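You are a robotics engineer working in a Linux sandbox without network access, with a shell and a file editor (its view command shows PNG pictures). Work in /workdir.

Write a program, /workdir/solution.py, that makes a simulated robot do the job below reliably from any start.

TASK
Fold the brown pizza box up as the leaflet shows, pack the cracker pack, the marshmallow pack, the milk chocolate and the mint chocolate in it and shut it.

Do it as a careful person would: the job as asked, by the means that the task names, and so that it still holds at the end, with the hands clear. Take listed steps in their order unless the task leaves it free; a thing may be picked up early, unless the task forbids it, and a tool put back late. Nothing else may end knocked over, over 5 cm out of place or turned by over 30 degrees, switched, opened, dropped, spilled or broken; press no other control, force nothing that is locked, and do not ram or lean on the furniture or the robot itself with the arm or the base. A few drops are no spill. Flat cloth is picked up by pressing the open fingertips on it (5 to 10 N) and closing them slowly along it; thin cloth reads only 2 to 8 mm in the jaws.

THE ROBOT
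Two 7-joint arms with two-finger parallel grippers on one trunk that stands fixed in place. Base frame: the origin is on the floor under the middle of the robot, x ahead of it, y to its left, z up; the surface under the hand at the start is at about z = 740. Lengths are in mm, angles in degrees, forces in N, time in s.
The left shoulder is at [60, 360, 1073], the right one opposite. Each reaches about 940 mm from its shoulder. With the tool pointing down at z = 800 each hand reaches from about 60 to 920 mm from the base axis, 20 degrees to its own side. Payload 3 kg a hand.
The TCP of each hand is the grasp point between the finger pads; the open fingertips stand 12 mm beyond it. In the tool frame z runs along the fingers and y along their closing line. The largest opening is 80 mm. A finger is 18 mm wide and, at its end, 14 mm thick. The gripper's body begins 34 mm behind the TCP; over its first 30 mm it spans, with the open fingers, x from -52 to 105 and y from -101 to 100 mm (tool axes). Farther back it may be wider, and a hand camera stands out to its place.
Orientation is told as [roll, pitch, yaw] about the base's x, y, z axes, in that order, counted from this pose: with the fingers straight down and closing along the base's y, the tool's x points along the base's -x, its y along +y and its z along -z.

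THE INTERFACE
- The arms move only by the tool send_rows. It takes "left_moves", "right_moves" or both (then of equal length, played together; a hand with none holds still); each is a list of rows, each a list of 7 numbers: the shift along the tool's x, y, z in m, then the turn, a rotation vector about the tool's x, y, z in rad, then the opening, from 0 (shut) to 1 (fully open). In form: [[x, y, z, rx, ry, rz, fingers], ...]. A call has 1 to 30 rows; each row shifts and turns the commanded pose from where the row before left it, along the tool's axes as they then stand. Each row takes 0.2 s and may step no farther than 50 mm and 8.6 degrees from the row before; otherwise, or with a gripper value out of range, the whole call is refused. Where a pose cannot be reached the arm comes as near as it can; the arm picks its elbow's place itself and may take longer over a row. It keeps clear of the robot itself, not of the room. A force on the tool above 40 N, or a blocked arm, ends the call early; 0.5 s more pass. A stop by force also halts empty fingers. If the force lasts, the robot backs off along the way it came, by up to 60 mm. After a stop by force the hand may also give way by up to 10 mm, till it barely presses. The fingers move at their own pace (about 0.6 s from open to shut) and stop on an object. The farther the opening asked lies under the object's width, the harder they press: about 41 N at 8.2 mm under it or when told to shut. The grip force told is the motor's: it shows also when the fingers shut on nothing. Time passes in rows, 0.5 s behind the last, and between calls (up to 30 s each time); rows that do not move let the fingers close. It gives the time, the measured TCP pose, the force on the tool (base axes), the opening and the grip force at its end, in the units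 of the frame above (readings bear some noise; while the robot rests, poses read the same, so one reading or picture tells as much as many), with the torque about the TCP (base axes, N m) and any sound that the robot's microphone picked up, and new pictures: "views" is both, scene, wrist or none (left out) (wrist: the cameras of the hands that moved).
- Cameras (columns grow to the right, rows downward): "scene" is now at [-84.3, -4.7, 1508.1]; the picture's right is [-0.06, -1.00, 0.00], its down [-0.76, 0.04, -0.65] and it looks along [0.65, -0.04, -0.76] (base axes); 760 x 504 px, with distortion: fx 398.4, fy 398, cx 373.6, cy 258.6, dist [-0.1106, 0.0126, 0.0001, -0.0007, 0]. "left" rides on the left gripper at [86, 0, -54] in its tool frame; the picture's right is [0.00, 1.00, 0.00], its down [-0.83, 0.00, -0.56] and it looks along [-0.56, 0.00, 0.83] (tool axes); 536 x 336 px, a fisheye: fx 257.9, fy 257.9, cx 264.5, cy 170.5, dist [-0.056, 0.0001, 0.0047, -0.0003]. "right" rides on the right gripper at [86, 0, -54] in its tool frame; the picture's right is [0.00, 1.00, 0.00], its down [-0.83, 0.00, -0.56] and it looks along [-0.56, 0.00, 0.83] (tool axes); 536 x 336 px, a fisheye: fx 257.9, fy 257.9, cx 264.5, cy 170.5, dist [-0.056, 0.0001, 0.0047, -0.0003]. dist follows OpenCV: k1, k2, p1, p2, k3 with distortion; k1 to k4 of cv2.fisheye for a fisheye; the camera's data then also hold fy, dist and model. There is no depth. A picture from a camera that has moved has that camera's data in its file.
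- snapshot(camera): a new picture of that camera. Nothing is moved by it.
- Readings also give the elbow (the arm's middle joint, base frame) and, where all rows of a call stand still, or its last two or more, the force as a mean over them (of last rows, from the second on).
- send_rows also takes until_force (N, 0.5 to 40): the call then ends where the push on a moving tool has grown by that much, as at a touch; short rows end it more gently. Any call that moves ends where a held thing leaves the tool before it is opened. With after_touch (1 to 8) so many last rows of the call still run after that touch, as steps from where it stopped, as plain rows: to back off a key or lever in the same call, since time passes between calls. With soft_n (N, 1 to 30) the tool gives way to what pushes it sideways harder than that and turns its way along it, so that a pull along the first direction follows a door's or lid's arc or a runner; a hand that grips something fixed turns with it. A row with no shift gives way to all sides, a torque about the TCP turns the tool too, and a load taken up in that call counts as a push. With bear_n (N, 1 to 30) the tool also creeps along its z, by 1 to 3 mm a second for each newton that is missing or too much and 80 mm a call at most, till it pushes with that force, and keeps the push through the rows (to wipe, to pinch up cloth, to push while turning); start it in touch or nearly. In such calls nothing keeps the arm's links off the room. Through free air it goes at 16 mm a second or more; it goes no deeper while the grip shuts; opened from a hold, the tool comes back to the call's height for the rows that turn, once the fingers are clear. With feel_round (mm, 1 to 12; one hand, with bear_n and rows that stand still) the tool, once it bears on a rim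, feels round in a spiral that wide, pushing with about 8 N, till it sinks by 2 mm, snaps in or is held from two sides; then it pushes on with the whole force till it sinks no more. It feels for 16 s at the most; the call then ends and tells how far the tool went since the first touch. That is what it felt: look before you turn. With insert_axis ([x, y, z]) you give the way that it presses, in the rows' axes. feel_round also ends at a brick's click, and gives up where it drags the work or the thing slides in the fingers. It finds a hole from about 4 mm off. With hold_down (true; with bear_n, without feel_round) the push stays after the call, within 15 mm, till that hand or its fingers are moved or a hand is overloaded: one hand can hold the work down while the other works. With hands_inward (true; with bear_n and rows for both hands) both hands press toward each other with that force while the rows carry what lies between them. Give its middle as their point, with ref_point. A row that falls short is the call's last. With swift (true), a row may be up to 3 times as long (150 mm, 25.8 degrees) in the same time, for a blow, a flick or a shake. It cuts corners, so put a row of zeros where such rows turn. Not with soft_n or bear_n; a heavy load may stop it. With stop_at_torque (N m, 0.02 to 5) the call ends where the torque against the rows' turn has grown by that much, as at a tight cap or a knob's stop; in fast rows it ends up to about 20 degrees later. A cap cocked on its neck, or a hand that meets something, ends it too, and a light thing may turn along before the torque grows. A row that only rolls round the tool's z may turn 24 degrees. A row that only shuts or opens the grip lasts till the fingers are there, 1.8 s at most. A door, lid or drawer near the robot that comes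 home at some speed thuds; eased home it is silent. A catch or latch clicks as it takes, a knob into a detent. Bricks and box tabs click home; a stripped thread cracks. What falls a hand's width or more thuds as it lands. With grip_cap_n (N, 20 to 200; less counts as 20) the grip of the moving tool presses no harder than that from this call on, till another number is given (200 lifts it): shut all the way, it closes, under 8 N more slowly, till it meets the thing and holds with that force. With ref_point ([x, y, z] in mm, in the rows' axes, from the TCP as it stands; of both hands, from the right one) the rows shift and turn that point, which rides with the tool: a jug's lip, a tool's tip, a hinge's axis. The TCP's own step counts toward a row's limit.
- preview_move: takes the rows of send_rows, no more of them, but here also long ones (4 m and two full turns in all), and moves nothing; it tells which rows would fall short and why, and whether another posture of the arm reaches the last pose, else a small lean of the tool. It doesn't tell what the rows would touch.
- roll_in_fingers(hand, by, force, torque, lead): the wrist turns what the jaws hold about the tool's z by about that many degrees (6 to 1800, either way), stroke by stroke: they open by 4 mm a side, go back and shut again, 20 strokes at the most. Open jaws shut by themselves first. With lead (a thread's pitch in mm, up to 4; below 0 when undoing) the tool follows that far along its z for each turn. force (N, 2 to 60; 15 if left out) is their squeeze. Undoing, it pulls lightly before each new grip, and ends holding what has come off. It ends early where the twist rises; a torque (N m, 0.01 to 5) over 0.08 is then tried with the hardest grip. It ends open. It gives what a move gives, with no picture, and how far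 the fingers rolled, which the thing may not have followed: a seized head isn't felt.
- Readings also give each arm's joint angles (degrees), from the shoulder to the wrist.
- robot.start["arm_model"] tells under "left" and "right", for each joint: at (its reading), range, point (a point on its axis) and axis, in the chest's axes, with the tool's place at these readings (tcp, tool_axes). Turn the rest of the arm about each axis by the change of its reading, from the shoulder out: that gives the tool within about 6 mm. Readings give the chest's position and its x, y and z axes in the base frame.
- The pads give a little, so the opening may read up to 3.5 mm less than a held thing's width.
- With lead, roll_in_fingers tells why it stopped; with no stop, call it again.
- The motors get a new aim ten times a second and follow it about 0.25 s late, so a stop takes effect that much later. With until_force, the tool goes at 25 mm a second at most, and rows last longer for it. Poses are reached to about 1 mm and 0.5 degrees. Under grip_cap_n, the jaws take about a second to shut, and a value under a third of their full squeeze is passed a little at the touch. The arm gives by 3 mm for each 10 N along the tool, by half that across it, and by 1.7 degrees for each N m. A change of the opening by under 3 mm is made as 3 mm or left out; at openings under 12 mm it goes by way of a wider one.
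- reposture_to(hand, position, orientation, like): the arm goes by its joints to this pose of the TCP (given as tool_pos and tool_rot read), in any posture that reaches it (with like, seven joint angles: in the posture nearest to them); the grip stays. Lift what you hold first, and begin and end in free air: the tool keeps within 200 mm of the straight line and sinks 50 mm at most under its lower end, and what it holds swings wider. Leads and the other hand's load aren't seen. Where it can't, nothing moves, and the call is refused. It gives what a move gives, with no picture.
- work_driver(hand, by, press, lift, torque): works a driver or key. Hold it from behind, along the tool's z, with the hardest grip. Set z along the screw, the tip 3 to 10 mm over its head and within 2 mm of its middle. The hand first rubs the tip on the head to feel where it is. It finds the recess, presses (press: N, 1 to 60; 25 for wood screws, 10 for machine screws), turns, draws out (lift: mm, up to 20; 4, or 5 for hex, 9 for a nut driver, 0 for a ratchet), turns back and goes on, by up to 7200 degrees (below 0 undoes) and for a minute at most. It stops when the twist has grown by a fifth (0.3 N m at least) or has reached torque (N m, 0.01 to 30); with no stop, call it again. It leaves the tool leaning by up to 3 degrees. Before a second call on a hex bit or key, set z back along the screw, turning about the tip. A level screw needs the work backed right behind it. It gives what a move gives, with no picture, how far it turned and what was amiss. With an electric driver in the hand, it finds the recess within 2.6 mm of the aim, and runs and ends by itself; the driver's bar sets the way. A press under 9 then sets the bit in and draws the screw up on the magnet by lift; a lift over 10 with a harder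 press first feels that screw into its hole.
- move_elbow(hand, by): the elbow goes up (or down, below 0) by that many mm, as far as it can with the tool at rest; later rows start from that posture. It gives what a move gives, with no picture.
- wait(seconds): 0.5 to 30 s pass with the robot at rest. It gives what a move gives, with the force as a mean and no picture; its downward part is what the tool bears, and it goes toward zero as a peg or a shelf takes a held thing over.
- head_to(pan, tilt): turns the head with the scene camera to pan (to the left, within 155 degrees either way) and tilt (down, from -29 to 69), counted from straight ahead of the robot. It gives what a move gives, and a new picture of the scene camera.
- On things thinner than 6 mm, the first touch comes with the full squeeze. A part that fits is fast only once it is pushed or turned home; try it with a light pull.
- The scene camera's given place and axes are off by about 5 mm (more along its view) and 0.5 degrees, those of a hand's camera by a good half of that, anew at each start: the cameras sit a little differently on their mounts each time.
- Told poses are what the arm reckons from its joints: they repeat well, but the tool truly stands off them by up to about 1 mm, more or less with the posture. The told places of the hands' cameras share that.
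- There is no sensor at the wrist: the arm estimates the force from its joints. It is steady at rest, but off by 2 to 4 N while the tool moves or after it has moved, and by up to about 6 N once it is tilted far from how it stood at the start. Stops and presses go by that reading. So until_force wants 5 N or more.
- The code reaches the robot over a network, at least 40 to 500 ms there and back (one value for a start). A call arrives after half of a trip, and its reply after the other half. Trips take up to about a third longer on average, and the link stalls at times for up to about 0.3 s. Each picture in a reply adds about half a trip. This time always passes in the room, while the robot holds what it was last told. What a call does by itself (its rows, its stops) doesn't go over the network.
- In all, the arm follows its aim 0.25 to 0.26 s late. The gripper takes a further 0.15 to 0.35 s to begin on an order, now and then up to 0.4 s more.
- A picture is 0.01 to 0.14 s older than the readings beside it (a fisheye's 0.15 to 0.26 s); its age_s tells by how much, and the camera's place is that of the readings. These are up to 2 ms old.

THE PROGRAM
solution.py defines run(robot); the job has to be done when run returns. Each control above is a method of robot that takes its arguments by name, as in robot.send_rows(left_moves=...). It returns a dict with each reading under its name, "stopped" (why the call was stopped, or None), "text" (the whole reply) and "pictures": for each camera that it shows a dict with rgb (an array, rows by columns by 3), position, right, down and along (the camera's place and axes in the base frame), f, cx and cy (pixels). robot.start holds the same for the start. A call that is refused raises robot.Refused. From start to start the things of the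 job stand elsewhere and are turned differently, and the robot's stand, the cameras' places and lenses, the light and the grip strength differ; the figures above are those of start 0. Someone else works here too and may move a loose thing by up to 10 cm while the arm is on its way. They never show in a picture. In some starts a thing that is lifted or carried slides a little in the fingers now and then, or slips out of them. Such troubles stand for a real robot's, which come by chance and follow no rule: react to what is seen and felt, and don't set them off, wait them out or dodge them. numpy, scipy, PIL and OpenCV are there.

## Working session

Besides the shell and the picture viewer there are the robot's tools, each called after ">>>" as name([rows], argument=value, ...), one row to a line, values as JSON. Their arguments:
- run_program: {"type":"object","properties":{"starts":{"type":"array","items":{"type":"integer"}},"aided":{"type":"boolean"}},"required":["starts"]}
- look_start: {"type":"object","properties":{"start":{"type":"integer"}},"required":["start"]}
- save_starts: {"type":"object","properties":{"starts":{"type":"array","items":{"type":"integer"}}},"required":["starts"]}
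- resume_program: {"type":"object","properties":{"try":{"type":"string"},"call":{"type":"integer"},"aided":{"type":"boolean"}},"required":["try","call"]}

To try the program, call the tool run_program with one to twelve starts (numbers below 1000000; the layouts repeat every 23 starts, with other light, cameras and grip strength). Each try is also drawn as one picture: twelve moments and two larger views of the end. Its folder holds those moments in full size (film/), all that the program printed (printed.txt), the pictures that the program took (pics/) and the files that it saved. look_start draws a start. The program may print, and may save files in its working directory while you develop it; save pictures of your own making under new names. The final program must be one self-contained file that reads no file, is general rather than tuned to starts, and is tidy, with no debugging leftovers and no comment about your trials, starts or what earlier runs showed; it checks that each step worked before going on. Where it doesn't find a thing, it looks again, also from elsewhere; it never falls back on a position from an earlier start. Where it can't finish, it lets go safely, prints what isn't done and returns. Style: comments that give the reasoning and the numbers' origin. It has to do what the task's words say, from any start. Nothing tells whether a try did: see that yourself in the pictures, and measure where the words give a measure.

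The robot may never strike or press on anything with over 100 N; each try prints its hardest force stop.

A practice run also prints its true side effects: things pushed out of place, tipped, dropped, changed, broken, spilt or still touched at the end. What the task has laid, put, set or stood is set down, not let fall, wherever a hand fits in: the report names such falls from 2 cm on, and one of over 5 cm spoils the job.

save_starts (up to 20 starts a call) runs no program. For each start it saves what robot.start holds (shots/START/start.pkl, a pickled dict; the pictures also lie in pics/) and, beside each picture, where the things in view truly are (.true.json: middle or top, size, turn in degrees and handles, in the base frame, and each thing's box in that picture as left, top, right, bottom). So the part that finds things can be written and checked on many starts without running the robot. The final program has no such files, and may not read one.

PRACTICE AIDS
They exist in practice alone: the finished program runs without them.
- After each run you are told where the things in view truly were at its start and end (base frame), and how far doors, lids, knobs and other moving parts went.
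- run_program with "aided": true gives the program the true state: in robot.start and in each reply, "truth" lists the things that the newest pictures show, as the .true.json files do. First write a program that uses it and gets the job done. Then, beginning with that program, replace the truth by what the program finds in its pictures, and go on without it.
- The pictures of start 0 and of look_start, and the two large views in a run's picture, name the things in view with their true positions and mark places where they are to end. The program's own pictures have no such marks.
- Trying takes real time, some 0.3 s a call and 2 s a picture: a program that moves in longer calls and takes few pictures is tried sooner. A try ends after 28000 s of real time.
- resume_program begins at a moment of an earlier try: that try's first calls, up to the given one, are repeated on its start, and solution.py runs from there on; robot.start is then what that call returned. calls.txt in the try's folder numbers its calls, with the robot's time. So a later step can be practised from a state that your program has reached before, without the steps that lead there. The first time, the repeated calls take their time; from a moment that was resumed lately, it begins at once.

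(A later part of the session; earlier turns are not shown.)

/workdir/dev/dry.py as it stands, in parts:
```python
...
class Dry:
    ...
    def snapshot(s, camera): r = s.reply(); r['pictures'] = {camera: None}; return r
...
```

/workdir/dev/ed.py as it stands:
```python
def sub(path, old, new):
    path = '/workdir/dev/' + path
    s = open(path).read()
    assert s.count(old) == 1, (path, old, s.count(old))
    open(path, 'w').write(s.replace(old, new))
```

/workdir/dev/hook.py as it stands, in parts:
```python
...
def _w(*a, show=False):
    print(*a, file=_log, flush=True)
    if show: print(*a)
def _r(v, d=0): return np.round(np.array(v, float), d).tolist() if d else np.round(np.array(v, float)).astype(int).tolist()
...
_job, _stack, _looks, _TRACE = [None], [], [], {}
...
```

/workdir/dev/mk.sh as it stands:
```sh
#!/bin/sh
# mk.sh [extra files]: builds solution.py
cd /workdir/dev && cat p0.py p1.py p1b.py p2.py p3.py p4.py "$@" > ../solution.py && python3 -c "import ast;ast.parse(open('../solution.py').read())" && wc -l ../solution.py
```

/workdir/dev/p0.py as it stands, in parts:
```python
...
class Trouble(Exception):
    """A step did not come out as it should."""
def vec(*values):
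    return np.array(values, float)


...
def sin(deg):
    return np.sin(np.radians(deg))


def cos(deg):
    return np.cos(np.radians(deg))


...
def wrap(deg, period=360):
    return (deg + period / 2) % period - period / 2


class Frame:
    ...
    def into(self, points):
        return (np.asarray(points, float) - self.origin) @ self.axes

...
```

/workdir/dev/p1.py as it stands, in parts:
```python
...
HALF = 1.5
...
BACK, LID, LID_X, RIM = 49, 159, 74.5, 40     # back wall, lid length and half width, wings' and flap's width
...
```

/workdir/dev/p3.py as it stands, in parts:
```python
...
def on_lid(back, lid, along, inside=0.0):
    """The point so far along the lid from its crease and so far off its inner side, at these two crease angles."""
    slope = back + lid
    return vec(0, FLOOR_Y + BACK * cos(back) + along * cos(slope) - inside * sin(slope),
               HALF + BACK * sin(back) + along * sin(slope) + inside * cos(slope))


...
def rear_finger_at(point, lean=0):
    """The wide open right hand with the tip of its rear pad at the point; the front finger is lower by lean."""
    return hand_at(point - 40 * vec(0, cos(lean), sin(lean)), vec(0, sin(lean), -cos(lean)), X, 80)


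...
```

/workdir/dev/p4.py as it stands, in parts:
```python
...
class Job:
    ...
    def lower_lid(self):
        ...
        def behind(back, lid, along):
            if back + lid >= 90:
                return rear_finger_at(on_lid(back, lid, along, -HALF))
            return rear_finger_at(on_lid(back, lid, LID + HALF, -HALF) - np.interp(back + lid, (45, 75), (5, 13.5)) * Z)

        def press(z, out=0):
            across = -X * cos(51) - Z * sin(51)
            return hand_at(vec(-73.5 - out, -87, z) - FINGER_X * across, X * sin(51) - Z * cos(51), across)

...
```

```bash
cd /workdir; cat > dev/x7.py <<'E'
# practice: true angles after every few rows of the shutting
_TRACE.update(raise_back='right', lower_lid='right', tuck_flap='right')
_go = Job.go
def _go_split(self, hand, *poses, **k):
    if set(_stack) & {'lower_lid', 'tuck_flap'} and len(poses) > 8:
        for i in range(0, len(poses), 5): _go(self, hand, *poses[i:i + 5], **k)
    else: _go(self, hand, *poses, **k)
Job.go = _go_split
E
dev/mk.sh hook.py x7.py
for r in 062_start108 064_start105 066_start107 067_start112; do echo == $r; awk '/>> roll_in/{f=1} />> fold_wings/{f=0} f' runs/$r/log.txt | grep -v "snapshot\|reposture" | sed -E 's/\| \[[^]]*\] F\[[^]]*\] o[0-9.]+ ?([^|]*)$/\1/' | cut -c1-110 | sed -n '13,52p' | grep -v ">>"; done
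```

```text
2009 ../solution.py
== 062_start108
173 t343 L4 | [1, -72, 30] F[1, 0, 4] o32.7 
174 t344 L4 | [1, -72, 23] F[0, -1, 6] o32.4 
175 t346 L4 | [0, -75, 22] F[-1, 2, 4] o27.0 
176 t348 L4 | [0, -78, 23] F[-1, 2, 3] o20.8 
177 t350 L4 | [0, -81, 22] F[-1, -1, 0] o15.1 
178 t351 L4 | [1, -80, 18] F[-3, -2, 12] o15.7 
179 t353 L4 | [1, -81, 18] F[-5, -2, 14] o13.2 
180 t355 L4 | [1, -81, 18] F[-1, -1, 3] o17.0 
181 t356 L4 | [2, -81, 18] F[-6, -5, 22] o20.8 
182 t358 L5 | [0, -76, 21] F[0, 0, 1] o24.0 
183 t360 L4 | [1, -79, 21] F[0, -1, 0] o17.0 
184 t362 L4 | [0, -80, 23] F[-1, -1, 0] o9.2 stopped in row 4 (left hand): the held thing left the tool; the c
185 t364 L4R4 | [0, -80, 23] F[-1, 0, 2] o14.6 
186 t365 L4 | [0, -80, 18] F[-2, 0, 11] o15.1 
187 t366 L4 | [0, -81, 18] F[-2, -3, 12] o13.0 
188 t369 L4 | [0, -81, 18] F[0, -1, 2] o17.0 
189 t370 L4 | [1, -80, 18] F[-6, -4, 22] o20.8 
190 t372 L5 | [0, -77, 23] F[0, 0, 0] o24.0 
191 t373 L4 | [0, -79, 22] F[0, 1, 1] o17.3 
192 t375 L4 | [0, -81, 23] F[-1, 0, 0] o13.8 stopped in row 4 (left hand): the held thing left the tool; the c
193 t376 L4R4 | [0, -81, 23] F[-1, 0, 1] o13.8 
194 t378 L4 | [1, -80, 18] F[-1, 1, 9] o14.3 
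195 t380 L4 | [1, -82, 18] F[-1, -3, 10] o10.0 
196 t382 L4 | [1, -82, 18] F[1, 0, 0] o17.3 
197 t383 L4 | [1, -81, 18] F[-4, -4, 20] o21.3 
198 t385 L5 | [0, -76, 23] F[-1, 1, 0] o21.3 
199 t387 L4 | [-1, -78, 22] F[0, 1, 2] o17.3 
200 t388 L4 | [1, -81, 24] F[-1, 0, 1] o14.3 
201 t390 L4 | [1, -80, 18] F[-1, 0, 8] o14.3 
202 t391 L4 | [1, -80, 18] F[-2, -2, 11] o9.2 
203 t394 L4 | [1, -80, 18] F[0, 0, 1] o17.0 
204 t395 L4 | [1, -80, 17] F[-3, -2, 16] o21.1  heard: click, click
205 t396 L2 | [0, -83, 25] F[0, 0, 2] o74.8 
206 t398 L3 | [0, -65, 113] F[-2, 0, 0] o79.7 
207 t399 L1R1 | [0, -65, 120] F[0, -1, 0] o79.7 
208 t401 L7R7 | [-131, 39, 232] F[0, 0, 0] o79.7 
212 t403 ['fold_front'] box [503, -114, -83] err [-1.7, -0.7, -0.5] share [0.72] true {'right back ear': 83, '
== 064_start105
212 t425 L4 | [1, -72, 30] F[1, 0, 2] o32.4 
213 t426 L4 | [0, -72, 22] F[0, -1, 7] o32.7 
214 t428 L4 | [0, -75, 23] F[-1, 3, 6] o26.2 
215 t430 L4 | [0, -77, 23] F[0, 5, 4] o20.2 
216 t432 L4 | [0, -80, 22] F[0, 1, 0] o14.3 stopped in row 4 (left hand): the held thing left the tool; the co
217 t433 L4R4 | [0, -81, 23] F[1, 0, 0] o14.0 
218 t435 L4 | [0, -80, 19] F[-5, -2, 15] o14.0 
219 t437 L4 | [1, -80, 19] F[-2, -1, 13] o9.0 
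220 t439 L4 | [1, -80, 19] F[-1, -1, 0] o17.0 
221 t440 L4 | [1, -80, 19] F[-5, -2, 23] o20.9 
222 t442 L5 | [0, -76, 22] F[0, 1, -1] o23.9 
223 t444 L4 | [0, -79, 22] F[-1, 2, -1] o17.0 
224 t446 L4 | [0, -81, 23] F[1, 2, 0] o14.0 
225 t447 L4 | [0, -80, 19] F[-3, 0, 12] o14.0 
226 t449 L4 | [1, -80, 19] F[-2, 0, 14] o9.0 
227 t451 L4 | [1, -80, 19] F[1, 1, 2] o17.0 
228 t452 L4 | [1, -79, 19] F[-4, -1, 25] o20.9 
229 t454 L5 | [1, -76, 23] F[0, 0, -1] o23.9 
230 t456 L4 | [0, -79, 23] F[0, 2, -1] o17.0 
231 t458 L4 | [0, -80, 24] F[-2, 0, 0] o14.0 
232 t459 L4 | [0, -80, 19] F[-4, -1, 13] o14.0 
233 t461 L4 | [0, -80, 19] F[-5, -2, 16] o9.0 
234 t464 L4 | [0, -80, 19] F[0, 1, 2] o17.5 
235 t465 L4 | [1, -80, 18] F[-3, -2, 18] o21.6 
236 t467 L5 | [0, -76, 24] F[0, 1, -1] o21.9 
237 t469 L4 | [-1, -78, 23] F[0, 2, 0] o19.1 
      MOVED brown pizza box [447, -40, 744] [448, -40, 755] since 237 tilt 5
238 t470 L4 | [0, -80, 24] F[0, 1, -1] o16.8 
239 t472 L4 | [0, -80, 19] F[-1, 0, 8] o16.6 
      MOVED brown pizza box [449, -41, 750] [450, -40, 742] since 239 tilt 0
240 t473 L4 | [0, -80, 19] F[-1, -1, 9] o9.2 
241 t476 L4 | [0, -80, 19] F[1, 1, 0] o17.0 
242 t477 L4 | [0, -79, 18] F[-5, 0, 16] o21.2  heard: click, click
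243 t479 L2 | [0, -82, 26] F[2, 2, -2] o74.5 
244 t480 L3 | [-1, -65, 114] F[0, 1, -1] o79.6 
245 t481 L1R1 | [0, -64, 122] F[0, 2, -2] o79.6 
246 t483 L7R7 | [-131, 40, 234] F[0, 0, -1] o79.6 
250 t486 ['fold_front'] box [450, -41, -89] err [-1.0, 0.3, -0.2] share [0.83] true {'right back ear': 83, 'ri
== 066_start107
194 t397 L4 | [-1, -72, 22] F[1, 0, 4] o32.4 
195 t398 L4 | [-1, -77, 21] F[1, 0, 1] o24.4 
196 t400 L4 | [-1, -78, 20] F[1, 0, -1] o16.8 stopped in row 3 (left hand): the held thing left the tool; the 
197 t401 L5R5 | [0, -79, 22] F[0, 0, -2] o16.8 
198 t403 L4 | [0, -80, 24] F[1, -1, -2] o13.6 
199 t404 L4 | [1, -80, 19] F[1, -1, 7] o13.6 
200 t406 L4 | [1, -80, 19] F[-2, -2, 9] o8.8 
201 t409 L4 | [1, -80, 19] F[1, 0, -1] o16.8 
202 t410 L4 | [1, -80, 19] F[-1, -2, 19] o20.8 
203 t412 L5 | [0, -76, 23] F[1, -1, -2] o24.0 
204 t414 L4 | [1, -79, 22] F[1, 0, -2] o16.8 
205 t415 L4 | [0, -81, 24] F[0, 0, -1] o14.0 
206 t417 L4 | [0, -80, 19] F[-3, -2, 10] o14.0 
207 t419 L4 | [1, -79, 19] F[0, 0, 9] o8.8 
208 t421 L4 | [1, -79, 19] F[1, 0, 1] o16.8 
209 t422 L4 | [1, -79, 19] F[-6, -2, 22] o20.8 
210 t424 L5 | [0, -76, 23] F[1, 0, -2] o24.0 
211 t426 L4 | [0, -78, 23] F[1, 0, -2] o17.2 
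212 t428 L4 | [0, -80, 24] F[1, -1, -1] o14.0 
213 t429 L4 | [0, -79, 19] F[-2, -1, 7] o14.0 
214 t431 L4 | [1, -80, 19] F[0, -1, 5] o8.8 
215 t433 L4 | [1, -80, 19] F[-1, -1, -1] o16.8 
216 t435 L4 | [1, -79, 19] F[-5, -2, 17] o20.8 
217 t436 L5 | [0, -76, 24] F[-1, 0, -2] o24.0 
218 t438 L4 | [0, -79, 24] F[-1, 1, -1] o16.8 
219 t440 L4 | [0, -79, 25] F[0, 0, -2] o14.0 
220 t441 L4 | [0, -79, 19] F[-2, -1, 6] o14.0 
221 t444 L4 | [1, -79, 19] F[-1, 1, 5] o9.2 
222 t446 L4 | [1, -80, 19] F[-1, 0, 0] o17.2 
223 t448 L4 | [1, -79, 18] F[-3, -1, 13] o21.2  heard: click, click
224 t449 L2 | [0, -81, 26] F[-1, -1, -2] o74.4 
225 t450 L3 | [1, -65, 114] F[-1, -1, -2] o79.6 
226 t451 L1R1 | [0, -64, 122] F[0, -1, -2] o79.6 
227 t454 L7R7 | [-130, 40, 234] F[0, 0, -2] o79.6 
231 t456 ['fold_front'] box [502, -115, -87] err [-1.8, -0.6, 0.2] share [0.71, 0.7] true {'right back ear': 8
== 067_start112
176 t394 L4 | [0, -74, 22] F[-1, 1, 3] o32.8 
177 t396 L4 | [0, -77, 21] F[-2, 1, 3] o24.8 
178 t398 L4 | [0, -80, 21] F[0, 1, 1] o18.4 
179 t400 L4 | [1, -81, 22] F[0, 0, 1] o13.0 stopped in row 4 (left hand): the held thing left the tool; the co
180 t401 L4R4 | [0, -80, 23] F[-1, 1, 0] o13.0 
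181 t403 L4 | [0, -80, 19] F[-3, -1, 12] o13.3 
182 t405 L4 | [1, -80, 19] F[-3, 0, 13] o9.0 
183 t407 L4 | [1, -80, 19] F[-2, 2, 1] o16.9 
184 t409 L4 | [1, -79, 17] F[-5, 0, 21] o20.9  heard: click, click
185 t410 L2 | [-1, -83, 24] F[-1, 1, 2] o74.9 
186 t412 L3 | [0, -65, 112] F[-1, 1, 0] o79.9 
187 t413 L1R1 | [0, -65, 120] F[0, 1, 1] o79.9 
188 t415 L7R7 | [-130, 40, 232] F[-2, 1, 0] o79.9 
192 t417 ['fold_front'] box [448, -31, -88] err [0.2, 0.3, -0.7] share [0.85] true {'right back ear': 84, 'rig
```

>>> run_program(starts=[209,200,217,204], aided=true)

```text
start 209: the program ran to its end; ended at 991 s after 514 calls; force stops 6, the hardest at 48 N; side effects: none; picture: runs/071_start209/film.png
truly, at the start (base frame, mm): brown pizza box middle [535.0, -146.0, 741.0], turned -136.0 degrees; cracker pack middle [783.0, -79.0, 751.0], turned -4.0 degrees; brown pizza box inside top [536.0, -147.0, 743.0], turned -136.0 degrees; marshmallow pack middle [698.0, 6.0, 752.0], turned 29.0 degrees; milk chocolate middle [615.0, 118.0, 748.0], turned -40.0 degrees; mint chocolate middle [672.0, 251.0, 748.0], turned -32.0 degrees; brown pizza box right side middle [461.0, -218.0, 741.0], turned to 0.0 degrees (shut 90.0, open 0.0); brown pizza box left front ear middle [532.0, 5.0, 741.0], turned to -0.0 degrees (shut 90.0, open 0.0); brown pizza box front wall middle [459.0, -68.0, 741.0], turned to -0.0 degrees (shut 90.0, open 0.0); brown pizza box right front ear middle [384.0, -138.0, 741.0], turned to -0.0 degrees (shut 90.0, open 0.0); brown pizza box back wall middle [610.0, -223.0, 741.0], turned to -0.0 degrees (shut 90.0, open 0.0); brown pizza box right back ear middle [536.0, -295.0, 741.0], turned to 0.0 degrees (shut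 90.0, open 0.0); brown pizza box wall top middle [440.0, -48.0, 741.0], turned to -0.0 degrees (shut 90.0, open 0.0); brown pizza box left side middle [609.0, -74.0, 741.0], turned to 0.0 degrees (shut 90.0, open 0.0); brown pizza box inner wall middle [422.0, -29.0, 741.0], turned to 0.0 degrees (shut 90.0, open 0.0); brown pizza box left back ear middle [684.0, -151.0, 741.0], turned to 0.0 degrees (shut 90.0, open 0.0)
truly, at the end (base frame, mm): brown pizza box middle [403.0, -81.0, 741.0], turned -101.0 degrees; cracker pack middle [439.0, -90.0, 754.0], turned -101.0 degrees; brown pizza box inside top [404.0, -81.0, 743.0], turned -101.0 degrees; marshmallow pack middle [372.0, -75.0, 755.0], turned -12.0 degrees; milk chocolate middle [434.0, -90.0, 773.0], turned -100.0 degrees; mint chocolate middle [375.0, -74.0, 775.0], turned -12.0 degrees; brown pizza box right lid wing middle [454.0, -168.0, 850.0], turned to 86.8 degrees (shut 90.0, open 0.0); brown pizza box lid flap middle [467.0, -94.0, 946.0], turned to -39.4 degrees (shut 90.0, open 0.0); brown pizza box lid middle [487.0, -98.0, 854.0], turned to 57.9 degrees (shut 90.0, open 0.0); brown pizza box right back ear middle [473.0, -148.0, 766.0], turned to 86.8 degrees (shut 90.0, open 0.0); brown pizza box right side middle [387.0, -158.0, 766.0], turned to 89.5 degrees (shut 90.0, open 0.0); brown pizza box back wall middle [500.0, -100.0, 761.0], turned to 52.2 degrees (shut 90.0, open 0.0); brown pizza box left lid wing middle [484.0, -20.0, 850.0], turned to 86.7 degrees (shut 90.0, open 0.0); brown pizza box wall top middle [323.0, -65.0, 789.0], turned to 90.7 degrees (shut 90.0, open 0.0); brown pizza box left back ear middle [493.0, -46.0, 766.0], turned to 87.2 degrees (shut 90.0, open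 0.0)
truly, parts that move: brown pizza box right side turns from 90 (shut) to 0 (open) degrees: 0 at the start, 0 to 143.2 on the way, 89.5 at the end; brown pizza box left front ear turns from 90 (shut) to 0 (open) degrees: -0 at the start, -10 to 148 on the way, 89.6 at the end; brown pizza box front wall turns from 90 (shut) to 0 (open) degrees: -0 at the start, -0 to 90.9 on the way, 89.4 at the end; brown pizza box right front ear turns from 90 (shut) to 0 (open) degrees: -0 at the start, -14.6 to 147.7 on the way, 89.6 at the end; brown pizza box back wall turns from 90 (shut) to 0 (open) degrees: -0 at the start, -1.2 to 90.5 on the way, 52.2 at the end; brown pizza box right back ear turns from 90 (shut) to 0 (open) degrees: 0 at the start, -14.9 to 148.2 on the way, 86.8 at the end; brown pizza box wall top turns from 90 (shut) to 0 (open) degrees: -0 at the start, -0 to 98.6 on the way, 90.7 at the end; brown pizza box left side turns from 90 (shut) to 0 (open) degrees: 0 at the start, 0 to 141 on the way, 89.5 at the end
survey 13 t21; set_out 113 t217; fold_sides 144 t303; fold_ears 178 t378; 210 ['roll_in'] stopped in row 4 (left hand): the held thing left the tool; 
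fold_front 223 t477; Letting go, since a finger came down on the card.
fold_wings 268 t574; fold_flap 305 t650; pack 372 t790; 470 ['lower_lid'] stopped in row 5 (right hand): the force on the tool passed 
472 ['lower_lid'] stopped in row 5 (right hand): the force on the tool passed 
474 ['lower_lid'] stopped in row 6 (right hand): the force on the tool passed 
Letting go, since stopped in row 6 (right hand): the force on the tool passed its limit at 44 N (the readings are from after the stop); the commanded pose is now the measured one.
497 ['lower_lid'] stopped in row 3 (right hand): the force on the tool passed 
499 ['lower_lid'] stopped in row 5 (right hand): the force on the tool passed 
501 ['lower_lid'] stopped in row 5 (right hand): the force on the tool passed 
Letting go, since stopped in row 5 (right hand): the force on the tool passed its limit at 45 N (the readings are from after the stop); the commanded pose is now the measured one.
shut 510 t975; Stopped at shutting the lid: it did not work in 3 goes.  Not done: shutting the lid.
let_go 512 t982;

start 200: the program ran to its end; ended at 863 s after 497 calls; force stops 0; side effects: none; picture: runs/071_start200/film.png
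truly, at the start (base frame, mm): brown pizza box middle [544.0, -37.0, 741.0], turned -138.0 degrees; cracker pack middle [735.0, 48.0, 751.0], turned -152.0 degrees; brown pizza box inside top [545.0, -38.0, 743.0], turned -138.0 degrees; marshmallow pack middle [882.0, 154.0, 752.0], turned 81.0 degrees; milk chocolate middle [528.0, 164.0, 748.0], turned 49.0 degrees; mint chocolate middle [675.0, 189.0, 748.0], turned 170.0 degrees; brown pizza box right back ear middle [541.0, -186.0, 741.0], turned to 0.0 degrees (shut 90.0, open 0.0); brown pizza box right side middle [468.0, -107.0, 741.0], turned to 0.0 degrees (shut 90.0, open 0.0); brown pizza box back wall middle [617.0, -117.0, 741.0], turned to -0.0 degrees (shut 90.0, open 0.0); brown pizza box right lid wing middle [620.0, -258.0, 741.0], turned to 0.0 degrees (shut 90.0, open 0.0); brown pizza box right front ear middle [394.0, -26.0, 741.0], turned to -0.0 degrees (shut 90.0, open 0.0); brown pizza box lid middle [687.0, -193.0, 741.0], turned to 0.0 degrees (shut 90.0, open 0.0); brown pizza box front wall middle [471.0, 43.0, 741.0], turned to -0.0 degrees (shut 90.0, open 0.0); brown pizza box left back ear middle [693.0, -47.0, 741.0], turned to 0.0 degrees (shut 90.0, open 0.0); brown pizza box left side middle [620.0, 32.0, 741.0], turned to 0.0 degrees (shut 90.0, open 0.0); brown pizza box wall top middle [453.0, 63.0, 741.0], turned to -0.0 degrees (shut 90.0, open 0.0)
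truly, at the end (base frame, mm): brown pizza box middle [457.0, -89.0, 741.0], turned -89.0 degrees; brown pizza box inside top [458.0, -89.0, 743.0], turned -89.0 degrees; brown pizza box right lid wing middle [462.0, -164.0, 769.0], turned to 87.9 degrees (shut 90.0, open 0.0); brown pizza box right side middle [458.0, -169.0, 766.0], turned to 89.4 degrees (shut 90.0, open 0.0); brown pizza box lid middle [464.0, -89.0, 788.0], turned to 93.7 degrees (shut 90.0, open 0.0); brown pizza box wall top middle [376.0, -91.0, 790.0], turned to 86.6 degrees (shut 90.0, open 0.0); brown pizza box lid flap middle [384.0, -91.0, 767.0], turned to 86.0 degrees (shut 90.0, open 0.0); brown pizza box back wall middle [542.0, -88.0, 766.0], turned to 87.4 degrees (shut 90.0, open 0.0); brown pizza box inner wall middle [379.0, -91.0, 766.0], turned to 92.6 degrees (shut 90.0, open 0.0); brown pizza box front wall middle [372.0, -91.0, 766.0], turned to 89.4 degrees (shut 90.0, open 0.0)
truly, parts that move: brown pizza box right back ear turns from 90 (shut) to 0 (open) degrees: 0 at the start, -7.7 to 148.3 on the way, 89.5 at the end; brown pizza box right side turns from 90 (shut) to 0 (open) degrees: 0 at the start, 0 to 139.8 on the way, 89.4 at the end; brown pizza box back wall turns from 90 (shut) to 0 (open) degrees: -0 at the start, -1.1 to 90.5 on the way, 87.4 at the end; brown pizza box right lid wing turns from 90 (shut) to 0 (open) degrees: 0 at the start, 0 to 154.3 on the way, 87.9 at the end; brown pizza box right front ear turns from 90 (shut) to 0 (open) degrees: -0 at the start, -7.4 to 148.3 on the way, 89.6 at the end; brown pizza box lid turns from 90 (shut) to 0 (open) degrees: 0 at the start, -1.3 to 93.7 on the way, 93.7 at the end; brown pizza box front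 wall turns from 90 (shut) to 0 (open) degrees: -0 at the start, -0 to 91.3 on the way, 89.4 at the end; brown pizza box left back ear turns from 90 (shut) to 0 (open) degrees: 0 at the start, -6.9 to 148.4 on the way, 89.5 at the end
survey 13 t18; set_out 79 t127; fold_sides 112 t206; fold_ears 146 t272; 178 ['roll_in'] stopped in row 4 (left hand): the held thing left the tool; 
fold_front 191 t359; fold_wings 278 t533; Letting go, since the fingers missed the edge.
fold_flap 338 t641; pack 407 t763; shut 493 t851; The box is folded, packed and shut.
let_go 495 t856;

start 217: the program ran to its end; ended at 687 s after 406 calls; force stops 0; side effects: none; picture: runs/071_start217/film.png
truly, at the start (base frame, mm): brown pizza box middle [507.0, -164.0, 741.0], turned -113.0 degrees; cracker pack middle [822.0, 71.0, 751.0], turned 51.0 degrees; brown pizza box inside top [509.0, -164.0, 743.0], turned -113.0 degrees; marshmallow pack middle [701.0, 135.0, 752.0], turned -178.0 degrees; milk chocolate middle [547.0, 24.0, 748.0], turned -66.0 degrees; mint chocolate middle [528.0, 121.0, 748.0], turned -133.0 degrees; brown pizza box back wall middle [607.0, -206.0, 741.0], turned to -0.0 degrees (shut 90.0, open 0.0); brown pizza box right back ear middle [566.0, -300.0, 741.0], turned to 0.0 degrees (shut 90.0, open 0.0); brown pizza box right lid wing middle [668.0, -332.0, 741.0], turned to 0.0 degrees (shut 90.0, open 0.0); brown pizza box lid middle [702.0, -245.0, 741.0], turned to 0.0 degrees (shut 90.0, open 0.0); brown pizza box right side middle [467.0, -259.0, 741.0], turned to 0.0 degrees (shut 90.0, open 0.0); brown pizza box left back ear middle [646.0, -110.0, 741.0], turned to 0.0 degrees (shut 90.0, open 0.0); brown pizza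 box left lid wing middle [741.0, -161.0, 741.0], turned to 0.0 degrees (shut 90.0, open 0.0); brown pizza box left side middle [547.0, -68.0, 741.0], turned to -0.0 degrees (shut 90.0, open 0.0); brown pizza box lid flap middle [792.0, -284.0, 741.0], turned to 0.0 degrees (shut 90.0, open 0.0); brown pizza box front wall middle [407.0, -122.0, 741.0], turned to -0.0 degrees (shut 90.0, open 0.0)
truly, at the end (base frame, mm): brown pizza box inside top [444.0, -120.0, 743.0], turned -90.0 degrees; brown pizza box right lid wing middle [447.0, -196.0, 770.0], turned to 87.9 degrees (shut 90.0, open 0.0); brown pizza box right side middle [443.0, -200.0, 766.0], turned to 89.3 degrees (shut 90.0, open 0.0); brown pizza box lid middle [450.0, -120.0, 789.0], turned to 93.0 degrees (shut 90.0, open 0.0); brown pizza box wall top middle [362.0, -121.0, 790.0], turned to 87.6 degrees (shut 90.0, open 0.0); brown pizza box back wall middle [528.0, -120.0, 766.0], turned to 87.4 degrees (shut 90.0, open 0.0); brown pizza box lid flap middle [370.0, -121.0, 769.0], turned to 86.6 degrees (shut 90.0, open 0.0); brown pizza box inner wall middle [366.0, -121.0, 766.0], turned to 91.6 degrees (shut 90.0, open 0.0); brown pizza box front wall middle [358.0, -121.0, 766.0], turned to 89.4 degrees (shut 90.0, open 0.0); brown pizza box left lid wing middle [447.0, -45.0, 770.0], turned to 87.7 degrees (shut 90.0, open 0.0)
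truly, parts that move: brown pizza box back wall turns from 90 (shut) to 0 (open) degrees: -0 at the start, -1.1 to 90.5 on the way, 87.4 at the end; brown pizza box right back ear turns from 90 (shut) to 0 (open) degrees: 0 at the start, -10.4 to 148 on the way, 89.4 at the end; brown pizza box right lid wing turns from 90 (shut) to 0 (open) degrees: 0 at the start, 0 to 153.7 on the way, 87.9 at the end; brown pizza box lid turns from 90 (shut) to 0 (open) degrees: 0 at the start, -1.2 to 93 on the way, 93 at the end; brown pizza box right side turns from 90 (shut) to 0 (open) degrees: 0 at the start, 0 to 141.1 on the way, 89.3 at the end; brown pizza box left back ear turns from 90 (shut) to 0 (open) degrees: 0 at the start, -8.2 to 148.4 on the way, 89.4 at the end; brown pizza box left lid wing turns from 90 (shut) to 0 (open) degrees: 0 at the start, 0 to 153.5 on the way, 87.7 at the end; brown pizza box left side turns from 90 (shut) to 0 (open) degrees: -0 at the start, -0 to 140 on the way, 89.3 at the end
survey 13 t18; set_out 64 t106; fold_sides 95 t181; fold_ears 129 t248; 161 ['roll_in'] stopped in row 4 (left hand): the held thing left the tool; 
fold_front 174 t333; fold_wings 209 t402; fold_flap 245 t466; pack 316 t587; shut 402 t676; The box is folded, packed and shut.
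let_go 404 t680;

start 204: the program ran to its end; ended at 754 s after 446 calls; force stops 0; side effects: none; picture: runs/071_start204/film.png
truly, at the start (base frame, mm): brown pizza box middle [515.0, -88.0, 741.0], turned -141.0 degrees; cracker pack middle [881.0, 86.0, 751.0], turned 104.0 degrees; brown pizza box inside top [516.0, -89.0, 743.0], turned -141.0 degrees; marshmallow pack middle [684.0, 112.0, 752.0], turned -2.0 degrees; milk chocolate middle [775.0, -106.0, 748.0], turned 131.0 degrees; mint chocolate middle [630.0, 191.0, 748.0], turned -158.0 degrees; brown pizza box back wall middle [582.0, -172.0, 741.0], turned to -0.0 degrees (shut 90.0, open 0.0); brown pizza box right back ear middle [501.0, -236.0, 741.0], turned to 0.0 degrees (shut 90.0, open 0.0); brown pizza box lid middle [647.0, -253.0, 741.0], turned to 0.0 degrees (shut 90.0, open 0.0); brown pizza box right lid wing middle [576.0, -313.0, 741.0], turned to 0.0 degrees (shut 90.0, open 0.0); brown pizza box right side middle [434.0, -152.0, 741.0], turned to 0.0 degrees (shut 90.0, open 0.0); brown pizza box left back ear middle [662.0, -108.0, 741.0], turned to 0.0 degrees (shut 90.0, open 0.0); brown pizza box left front ear middle [526.0, 62.0, 741.0], turned to -0.0 degrees (shut 90.0, open 0.0); brown pizza box left lid wing middle [721.0, -197.0, 741.0], turned to 0.0 degrees (shut 90.0, open 0.0); brown pizza box lid flap middle [708.0, -330.0, 741.0], turned to 0.0 degrees (shut 90.0, open 0.0); brown pizza box left side middle [595.0, -23.0, 741.0], turned to 0.0 degrees (shut 90.0, open 0.0)
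truly, at the end (base frame, mm): brown pizza box inside top [442.0, -78.0, 743.0], turned -89.0 degrees; brown pizza box right side middle [442.0, -157.0, 766.0], turned to 89.4 degrees (shut 90.0, open 0.0); brown pizza box right lid wing middle [446.0, -153.0, 769.0], turned to 88.0 degrees (shut 90.0, open 0.0); brown pizza box lid middle [448.0, -78.0, 787.0], turned to 94.0 degrees (shut 90.0, open 0.0); brown pizza box wall top middle [360.0, -79.0, 790.0], turned to 89.0 degrees (shut 90.0, open 0.0); brown pizza box back wall middle [526.0, -77.0, 766.0], turned to 87.5 degrees (shut 90.0, open 0.0); brown pizza box lid flap middle [368.0, -79.0, 766.0], turned to 85.7 degrees (shut 90.0, open 0.0); brown pizza box inner wall middle [363.0, -79.0, 766.0], turned to 90.2 degrees (shut 90.0, open 0.0); brown pizza box front wall middle [356.0, -79.0, 766.0], turned to 89.4 degrees (shut 90.0, open 0.0)
truly, parts that move: brown pizza box back wall turns from 90 (shut) to 0 (open) degrees: -0 at the start, -1 to 90.5 on the way, 87.5 at the end; brown pizza box right back ear turns from 90 (shut) to 0 (open) degrees: 0 at the start, -9.7 to 148.2 on the way, 89.5 at the end; brown pizza box lid turns from 90 (shut) to 0 (open) degrees: 0 at the start, -1 to 94 on the way, 94 at the end; brown pizza box right lid wing turns from 90 (shut) to 0 (open) degrees: 0 at the start, 0 to 154 on the way, 88 at the end; brown pizza box right side turns from 90 (shut) to 0 (open) degrees: 0 at the start, 0 to 140.7 on the way, 89.4 at the end; brown pizza box left back ear turns from 90 (shut) to 0 (open) degrees: 0 at the start, -7.8 to 148.2 on the way, 89.5 at the end; brown pizza box left front ear turns from 90 (shut) to 0 (open) degrees: -0 at the start, -7.5 to 147.7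 on the way, 89.6 at the end; brown pizza box left lid wing turns from 90 (shut) to 0 (open) degrees: 0 at the start, 0 to 153.2 on the way, 87.8 at the end
survey 13 t20; set_out 106 t172; fold_sides 139 t249; fold_ears 173 t315; 200 ['roll_in'] stopped in row 4 (left hand): the held thing left the tool; 
206 ['roll_in'] stopped in row 4 (left hand): the held thing left the tool; 
fold_front 219 t404; fold_wings 254 t472; fold_flap 289 t536; pack 356 t656; shut 442 t744; The box is folded, packed and shut.
let_go 444 t747;
```

```bash
cd /workdir; for s in 209 200 217; do echo == $s; awk '/>> raise_back/{f=1} />> locate/{if(f)exit} f' runs/071_start$s/log.txt | grep -v "snapshot\|reposture\|MOVED" | python3 -c "
import sys,re
for l in sys.stdin:
    l=l.rstrip()
    if l.strip().startswith('true'):
        d=dict(re.findall(r\"'(\w+)': (-?\d+)\",l)); print('  ',{k:int(d[k]) for k in ('bw','l','lf') if k in d}, l[l.find('}')+1:])
    elif '>>' in l: print(l)
    else:
        p=l.split('|'); print(p[0],p[2][:38],end='')
"; done
```

```text
== 209
    >> raise_back
381 t809 R9   [1, 306, 92] F[3, 3, -1] o33.6  LIMl6   {'lf': 48}  ([-4, 1, 2], 0)
383 t812 R5   [1, 305, 28] F[3, 4, -1] o33.6  LIMl6   {'lf': 48}  ([-4, 1, 2], 0)
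385 t814 R4   [1, 292, 32] F[2, 3, -3] o33.6  LIMl6   {'lf': 61}  ([-4, 1, 1], 0)
387 t816 R1   [1, 293, 32] F[2, 4, -2] o2.5  LIMl6=   {'lf': 89}  ([-4, 1, 1], 0)
389 t822 R22   [0, 54, 228] F[1, 5, -4] o2.5  LIMl6=   {'l': 10, 'lf': 43}  ([-4, 1, 3], 1)
391 t825 wait    [0, 55, 228] F[1, 5, -4] o2.5  LIMl6=392 t828 R11   [0, 258, 147] F[0, -1, -1] o2.5  LIMl   {'lf': 52}  ([-4, 2, 2], 0)
394 t830 R2   [1, 259, 148] F[2, 3, 0] o79.5  LIMl6   {'lf': 50}  ([-4, 1, 1], 0)
396 t832 R3   [1, 257, 125] F[2, 3, 0] o79.5  LIMl6   {'lf': 50}  ([-4, 1, 1], 0)
398 t835 L2   [1, 257, 125] F[2, 3, 0] o79.5  LIMl6399 t836 L2   [1, 257, 125] F[2, 3, 0] o79.5  LIMl6    >> lower_lid
400 t837 L2   [1, 257, 125] F[1, 3, 0] o79.5  LIMl6   {'lf': 50}  ([-4, 1, 1], 0)
402 t840 L5   [1, 257, 125] F[1, 3, 0] o79.5  LIMl6   {'lf': 50}  ([-4, 1, 1], 0)
404 t842 R5   [0, 174, 172] F[1, 5, 1] o79.8  LIMl6   {'lf': 40}  ([-4, 1, 1], 0)
406 t844 R5   [0, 96, 207] F[2, 6, 10] o80.1  LIMl6   {'l': 13, 'lf': 14}  ([-4, 1, 1], 0)
408 t847 R5   [0, 48, 212] F[3, 6, 7] o79.8  LIMl6=   {'l': 22, 'lf': -3}  ([-5, 1, 1], 0)
410 t849 R5   [0, 22, 208] F[1, 3, 5] o79.8  LIMl6=   {'l': 27, 'lf': -14}  ([-5, 1, 1], 0)
412 t851 R5   [0, 2, 203] F[2, 2, 4] o79.8  LIMl6=-   {'l': 31, 'lf': -22}  ([-5, 1, 1], 0)
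414 t854 R5   [0, -32, 189] F[2, 3, 4] o79.8  LIMl6   {'l': 34, 'lf': -25}  ([-5, 1, 1], 0)
416 t856 R5   [0, -60, 167] F[2, 3, -1] o79.8  LIMl   {'l': 46, 'lf': -5}  ([-5, 1, 1], 0)
418 t858 R1   [0, -66, 162] F[1, 3, 0] o79.5  LIMl6   {'l': 48, 'lf': -5}  ([-5, 1, 1], 0)
420 t860 L3   [0, -66, 162] F[1, 3, -1] o79.5  LIMl   {'l': 48, 'lf': -5}  ([-5, 1, 1], 0)
422 t862 R4   [0, -78, 140] F[2, 2, 0] o79.5  LIMl6   {'l': 58, 'lf': -5}  ([-5, 1, 1], 0)
    >> tuck_flap
424 t865 L12   [0, -78, 140] F[1, 3, -2] o79.5   {'bw': 90, 'l': 58, 'lf': -5}  ([-5, 1, 1], 0)
426 t868 L4   [0, -78, 140] F[1, 3, -2] o79.5   {'bw': 90, 'l': 58, 'lf': -5}  ([-5, 1, 1], 0)
428 t870 R8   [0, -36, 133] F[2, 0, 4] o80.1   {'bw': 84, 'l': 69, 'lf': -31}  ([-5, 2, 1], 0)
430 t873 R5   [0, -38, 128] F[1, 0, 2] o80.1   {'bw': 85, 'l': 73, 'lf': -38}  ([-5, 2, 1], 0)
432 t875 R5   [0, -38, 112] F[2, 0, 2] o80.1   {'bw': 86, 'l': 81, 'lf': -58}  ([-5, 3, 1], 0)
434 t877 R5   [1, -34, 94] F[3, -1, 2] o79.8   {'bw': 87, 'l': 90, 'lf': -78}  ([-5, 3, 1], 0)
436 t880 R5   [0, -27, 87] F[2, -2, 2] o80.1   {'bw': 87, 'l': 93, 'lf': -91}  ([-4, 4, 1], 0)
438 t882 R5   [0, -28, 80] F[2, -2, 1] o80.1   {'bw': 88, 'l': 94, 'lf': -93}  ([-5, 4, 1], 0)
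440 t884 R5   [-1, -30, 74] F[1, 1, 0] o80.1   {'bw': 88, 'l': 94, 'lf': -84}  ([-5, 4, 1], 0)
442 t887 R5   [0, -31, 72] F[3, 0, -1] o79.8   {'bw': 88, 'l': 94, 'lf': -82}  ([-4, 4, 1], 0)
444 t889 R6   [0, -50, 80] F[-1, 4, -1] o79.5   {'bw': 87, 'l': 84, 'lf': -46}  ([-4, 2, 1], 0)
446 t893 R11   [0, -51, 61] F[3, 2, 3] o79.5   {'bw': 87, 'l': 94, 'lf': -54}  ([-4, 2, 1], 0)
448 t896 L10R10   [0, -37, 113] F[2, 2, -1] o79.5   {'bw': 85, 'l': 73, 'lf': -48}  ([-4, 2, 1], 0)
450 t898 L3R3   [1, -20, 184] F[2, 3, -1] o79.5   {'bw': 67, 'l': 59, 'lf': -47}  ([-4, 2, 1], 0)
452 t900 R2   [0, -21, 249] F[1, 3, 0] o79.5453 t901 L1   [0, -21, 249] F[1, 3, -1] o79.5454 t903 L5R5   [130, 41, 231] F[2, 4, 0] o79.5== 200
    >> raise_back
416 t778 R9   [-1, 305, 92] F[-1, 0, 1] o34.0  LIMl   {'lf': 48}  ([0, 1, 2], 0)
418 t779 R5   [-1, 305, 28] F[-1, 1, -1] o34.0  LIM   {'lf': 48}  ([0, 1, 2], 0)
420 t781 R4   [-1, 292, 32] F[-2, 3, 1] o34.4  LIMl   {'lf': 62}  ([0, 0, 2], 0)
422 t782 R1   [-2, 292, 33] F[-2, 1, 4] o2.6  LIMl6   {'lf': 90}  ([0, 2, 1], 0)
424 t787 R22   [-1, 54, 228] F[-1, 1, -1] o2.6  LIMl   {'l': 10, 'lf': 45}  ([1, 0, 2], 0)
426 t790 wait    [-1, 54, 228] F[-1, 1, -1] o2.6  LIMl427 t793 R11   [-1, 258, 148] F[-2, 1, -1] o2.6  LIM   {'lf': 53}  ([0, 1, 2], 0)
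429 t795 R2   [-1, 258, 147] F[-2, 2, 1] o79.5  LIM   {'lf': 50}  ([0, 1, 1], 0)
431 t796 R3   [-2, 257, 124] F[-2, 3, 0] o79.5  LIM   {'lf': 50}  ([0, 1, 2], 0)
433 t797 L2   [-1, 257, 124] F[-2, 3, 0] o79.5  LIM434 t798 L2   [-1, 257, 124] F[-1, 2, 0] o79.5    >> lower_lid
435 t799 L2   [-1, 257, 124] F[-1, 3, 0] o79.5  LIM   {'lf': 50}  ([0, 1, 1], 0)
437 t801 L5   [-1, 257, 124] F[-2, 2, 0] o79.5  LIM   {'lf': 50}  ([0, 1, 1], 0)
439 t803 R5   [-1, 173, 171] F[-1, 3, 1] o79.5  LIM   {'lf': 50}  ([0, 1, 1], 0)
441 t804 R5   [-1, 94, 202] F[0, 2, -1] o79.5  LIMl   {'l': 6, 'lf': 50}  ([0, 1, 1], 0)
443 t806 R5   [0, 48, 208] F[-1, 2, -2] o79.5  LIMl   {'l': 7, 'lf': 50}  ([0, 1, 1], 0)
445 t808 R5   [0, 23, 206] F[-1, 3, -1] o79.9  LIMl   {'l': 9, 'lf': 50}  ([0, 1, 1], 0)
447 t810 R5   [0, 2, 202] F[-1, 4, 0] o79.9  LIMl6=   {'l': 16, 'lf': 50}  ([0, 1, 2], 0)
449 t811 R5   [0, -31, 188] F[-1, 3, -2] o79.9  LIM   {'l': 30, 'lf': 49}  ([0, 1, 1], 0)
451 t813 R5   [1, -61, 167] F[0, 2, 0] o79.9  LIMl6   {'l': 45, 'lf': 49}  ([0, 1, 1], 0)
453 t814 R1   [0, -67, 162] F[0, 2, 0] o79.9  LIMl6   {'l': 48, 'lf': 49}  ([1, 1, 1], 0)
455 t815 L3   [0, -66, 162] F[0, 1, 1] o79.5  LIMl6   {'l': 48, 'lf': 49}  ([0, 1, 1], 0)
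457 t817 R4   [0, -79, 140] F[-1, 3, 0] o79.5  LIMl   {'l': 58, 'lf': 49}  ([1, 1, 1], 0)
    >> tuck_flap
459 t820 L12   [1, -79, 139] F[-1, 3, 0] o79.5   {'bw': 90, 'l': 58, 'lf': 49}  ([0, 1, 1], 0)
461 t822 L4   [0, -78, 139] F[-1, 3, -1] o79.5   {'bw': 90, 'l': 58, 'lf': 49}  ([0, 1, 1], 0)
463 t824 R8   [0, -35, 133] F[-1, 1, 1] o79.5   {'bw': 90, 'l': 59, 'lf': 49}  ([0, 1, 1], 0)
465 t826 R5   [0, -37, 127] F[0, 2, 2] o79.5   {'bw': 90, 'l': 59, 'lf': 49}  ([0, 1, 1], 0)
467 t828 R5   [0, -37, 111] F[-1, 2, 0] o79.5   {'bw': 88, 'l': 66, 'lf': 60}  ([1, 1, 1], 0)
469 t829 R5   [0, -34, 94] F[0, -2, 0] o79.9   {'bw': 85, 'l': 75, 'lf': 82}  ([1, 1, 1], 0)
471 t831 R5   [0, -28, 87] F[1, -3, -1] o79.9   {'bw': 86, 'l': 76, 'lf': 98}  ([1, 2, 1], 0)
473 t833 R5   [0, -28, 80] F[-2, -1, -1] o79.9   {'bw': 86, 'l': 79, 'lf': 103}  ([1, 2, 1], 0)
475 t834 R5   [0, -30, 74] F[-3, -1, 1] o79.9   {'bw': 86, 'l': 81, 'lf': 101}  ([1, 2, 1], 0)
477 t836 R5   [1, -31, 73] F[-2, 0, 2] o79.9   {'bw': 87, 'l': 82, 'lf': 100}  ([1, 2, 1], 0)
479 t838 R6   [0, -50, 80] F[1, 2, 0] o79.9   {'bw': 86, 'l': 83, 'lf': 91}  ([-1, -5, 1], 0)
481 t841 R11   [0, -51, 62] F[-1, -1, 6] o79.5   {'bw': 87, 'l': 94, 'lf': 86}  ([-1, -5, 1], 0)
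483 t843 L10R10   [0, -38, 113] F[-1, 1, -1] o79.5   {'bw': 87, 'l': 94, 'lf': 86}  ([-1, -5, 1], 0)
485 t845 L3R3   [0, -21, 183] F[-2, 1, 0] o79.5   {'bw': 87, 'l': 94, 'lf': 86}  ([-1, -5, 1], 0)
487 t846 R2   [-1, -21, 250] F[0, 0, -2] o79.5488 t847 L1   [-1, -21, 250] F[0, 0, -2] o79.5489 t849 L5R5   [129, 42, 232] F[0, 0, 0] o79.5== 217
    >> raise_back
325 t603 R9   [0, 306, 92] F[1, -3, -2] o34.3  LIMl   {'lf': 49}  ([-2, 1, 2], 0)
327 t604 R5   [0, 305, 27] F[2, 0, 0] o34.3  LIMl6=   {'lf': 49}  ([-2, 1, 2], 0)
329 t606 R4   [0, 292, 32] F[2, 2, 0] o34.6  LIMl6=   {'lf': 62}  ([-2, 0, 1], 0)
331 t607 R1   [0, 292, 33] F[2, -2, 2] o2.8  LIMl6=   {'lf': 89}  ([-2, 2, 1], 0)
333 t612 R22   [0, 54, 228] F[3, 0, -5] o2.4  LIMl6=   {'l': 10, 'lf': 44}  ([-2, 1, 2], 0)
335 t615 wait    [0, 54, 229] F[3, 0, -4] o2.8  LIMl6=336 t618 R11   [0, 258, 148] F[1, -3, -3] o2.4  LIMl   {'lf': 52}  ([-1, 1, 2], 0)
338 t619 R2   [0, 259, 147] F[2, -1, -2] o79.8  LIM   {'lf': 50}  ([-2, 1, 2], 0)
340 t621 R3   [0, 257, 124] F[2, -1, -2] o79.8  LIM   {'lf': 50}  ([-1, 1, 2], 0)
342 t622 L2   [0, 257, 124] F[2, -1, -2] o79.8  LIM343 t623 L2   [0, 257, 124] F[3, 0, -1] o79.8  LIMl    >> lower_lid
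344 t624 L2   [0, 257, 124] F[2, -1, -2] o79.8  LIM   {'lf': 50}  ([-2, 1, 1], 0)
346 t626 L5   [0, 257, 124] F[2, -1, -2] o79.8  LIM   {'lf': 50}  ([-2, 1, 1], 0)
348 t628 R5   [0, 173, 170] F[2, 2, -2] o80.1  LIMl   {'l': 2, 'lf': 50}  ([-1, 1, 1], 0)
350 t630 R5   [0, 94, 202] F[1, 2, -1] o79.8  LIMl6   {'l': 6, 'lf': 50}  ([-1, 1, 1], 0)
352 t631 R5   [-1, 49, 209] F[1, 1, -2] o79.8  LIMl   {'l': 7, 'lf': 50}  ([-1, 1, 1], 0)
354 t633 R5   [-1, 23, 206] F[1, 1, -3] o80.1  LIMl   {'l': 8, 'lf': 50}  ([-1, 1, 1], 0)
356 t634 R5   [-1, 3, 202] F[3, 1, 0] o80.1  LIMl6=   {'l': 16, 'lf': 50}  ([-1, 1, 1], 0)
358 t636 R5   [0, -31, 189] F[2, 1, -2] o80.1  LIMl   {'l': 30, 'lf': 50}  ([-1, 1, 1], 0)
360 t638 R5   [-1, -61, 167] F[1, 0, -1] o79.8  LIM   {'l': 45, 'lf': 50}  ([-1, 1, 1], 0)
362 t639 R1   [-1, -66, 162] F[2, 1, 0] o80.1  LIMl   {'l': 47, 'lf': 50}  ([-1, 1, 1], 0)
364 t640 L3   [-1, -66, 162] F[2, 0, 0] o79.8  LIMl   {'l': 48, 'lf': 50}  ([-1, 1, 1], 0)
366 t641 R4   [-1, -78, 140] F[1, 0, -1] o79.8  LIM   {'l': 57, 'lf': 50}  ([-1, 1, 1], 0)
    >> tuck_flap
368 t645 L12   [0, -78, 140] F[2, 0, -2] o79.8   {'bw': 90, 'l': 57, 'lf': 50}  ([-1, 1, 1], 0)
370 t646 L4   [0, -78, 140] F[1, -1, -2] o79.8   {'bw': 90, 'l': 57, 'lf': 50}  ([-1, 1, 1], 0)
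372 t648 R8   [-1, -35, 133] F[1, -1, 0] o79.8   {'bw': 90, 'l': 59, 'lf': 50}  ([-1, 2, 1], 0)
374 t650 R5   [-1, -37, 128] F[2, 0, 0] o79.8   {'bw': 90, 'l': 59, 'lf': 50}  ([-1, 2, 1], 0)
376 t652 R5   [0, -37, 112] F[3, -2, 0] o80.1   {'bw': 89, 'l': 64, 'lf': 62}  ([-1, 2, 1], 0)
378 t653 R5   [0, -33, 94] F[2, -4, 0] o80.1   {'bw': 87, 'l': 72, 'lf': 84}  ([-1, 2, 1], 0)
380 t655 R5   [-1, -27, 88] F[2, -5, 0] o80.1   {'bw': 85, 'l': 76, 'lf': 99}  ([-1, 2, 1], 0)
382 t657 R5   [-1, -28, 80] F[2, -4, -1] o80.1   {'bw': 86, 'l': 79, 'lf': 103}  ([-1, 2, 1], 0)
384 t658 R5   [0, -30, 75] F[0, -2, -1] o80.1   {'bw': 86, 'l': 81, 'lf': 101}  ([-1, 2, 1], 0)
386 t660 R5   [0, -31, 73] F[2, -2, 1] o80.1   {'bw': 87, 'l': 82, 'lf': 101}  ([-1, 2, 1], 0)
388 t662 R6   [-1, -50, 80] F[2, 2, -1] o80.1   {'bw': 86, 'l': 83, 'lf': 91}  ([-2, -7, 1], 0)
390 t665 R11   [-1, -51, 63] F[2, -1, 7] o79.4   {'bw': 87, 'l': 93, 'lf': 87}  ([-2, -7, 1], 0)
392 t668 L10R10   [0, -38, 113] F[1, -1, -3] o79.8   {'bw': 87, 'l': 93, 'lf': 87}  ([-2, -7, 1], 0)
394 t669 L3R3   [-1, -21, 184] F[2, -1, -1] o79.8   {'bw': 87, 'l': 93, 'lf': 87}  ([-2, -7, 1], 0)
396 t670 R2   [0, -20, 250] F[1, -1, -2] o79.8397 t671 L1   [0, -20, 250] F[1, -1, -2] o79.8398 t673 L5R5   [130, 41, 232] F[1, -1, -1] o79.8
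```

```bash
cd /workdir/dev; cp p4.py p4_069.py; cp p2.py p2_069.py; cp p3.py p3_069.py; python3 - <<'E'
from ed import sub
sub('p4.py', """            if back + lid >= 90:
                return rear_finger_at(on_lid(back, lid, along, -HALF))
            return rear_finger_at(on_lid(back, lid, LID + HALF, -HALF) - np.interp(back + lid, (45, 75), (5, 13.5)) * Z)
""", """            if back + lid >= 90:
                return rear_finger_at(on_lid(back, lid, along, -HALF))
            # Up to the upright the pad pushes the lid's end.  The flap, 40 mm long, then stands between fingers of
            # 46 mm; so the hand leans back, or its palm would catch the flap and straighten it.
            lean, depth = -min(0.65 * (90 - back - lid), 25), np.interp(back + lid, (45, 78), (5, 12.5))
            return rear_finger_at(on_lid(back, lid, LID + HALF, -HALF) + depth * vec(0, sin(lean), -cos(lean)), lean)
""")
E
cat > x8.py <<'E'
# practice: true angles while the tabs are pressed
_go8 = Job.go
def _go_tabs(self, hand, *poses, **k):
    _go8(self, hand, *poses, **k)
    if _stack[-1] in ('roll_in', 'press_tabs') and poses[-1].p[2] < 35:
        spy = self.robot; spy.n += 1; r = spy.r.snapshot(camera='left'); self.arms.clicks += r['text'].count('click')
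        T = {t['name'][16:]: t for t in r.get('truth') or []}
        a = [T.get(n, {}).get('now', math.nan) for n in ('front wall', 'wall top', 'inner wall', 'left side', 'right side', 'left front ear', 'right front ear')]
        w = [vec(-cos(x), sin(x)) for x in np.cumsum(a[:3])]
        tab = vec(-84, 1.5) + 47.5 * w[0] + 7 * w[1] + 48.5 * w[2]
        b = T.get('')
        _w('        true', _r(a, 1), 'tab', _r(tab, 1), b and (_r(self.box.into(vec(*b['centre'])), 1), round(wrap(b['yaw'] - self.box.yaw), 1), b.get('tilt')), r['text'].count('click') or '')
Job.go = _go_tabs
def _stop(self): raise Trouble('practice ends')
Job.fold_wings = _stop
E
./mk.sh hook.py x8.py; python3 - <<'E'
import json,glob
f=sorted(glob.glob('/workdir/shots/*/*/*left.true.json')+glob.glob('/workdir/shots/*/*left.true.json'))[:1]
print(f, open(f[0]).read()[:700] if f else '')
E
```

```text
2019 ../solution.py
['/workdir/shots/0/pics/000_left.true.json'] {"time_s": 0.0, "things": [{"name": "brown pizza box", "centre": [485.0, -107.0, 741.0], "size": [158.0, 168.0, 3.0], "yaw": -136.0, "tilt": 0, "foot_top_z": [740.0, 743.0], "box": [15, -36, 124, 120]}, {"name": "cracker pack", "centre": [808.0, 79.0, 751.0], "size": [105.0, 55.0, 22.0], "yaw": 35.0, "tilt": 0, "foot_top_z": [740.0, 762.0], "box": [133, 169, 190, 222]}, {"name": "brown pizza box inside", "top": [486.0, -109.0, 743.0], "size": [131.0, 131.0], "yaw": -136.0}, {"name": "marshmallow pack", "centre": [543.0, 141.0, 752.0], "size": [75.0, 52.0, 24.0], "yaw": 55.0, "tilt": 0, "foot_top_z": [740.0, 764.0], "box": [134, 24, 202, 88]}, {"name": "milk chocolate", "centre": [708.0, 164.
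```

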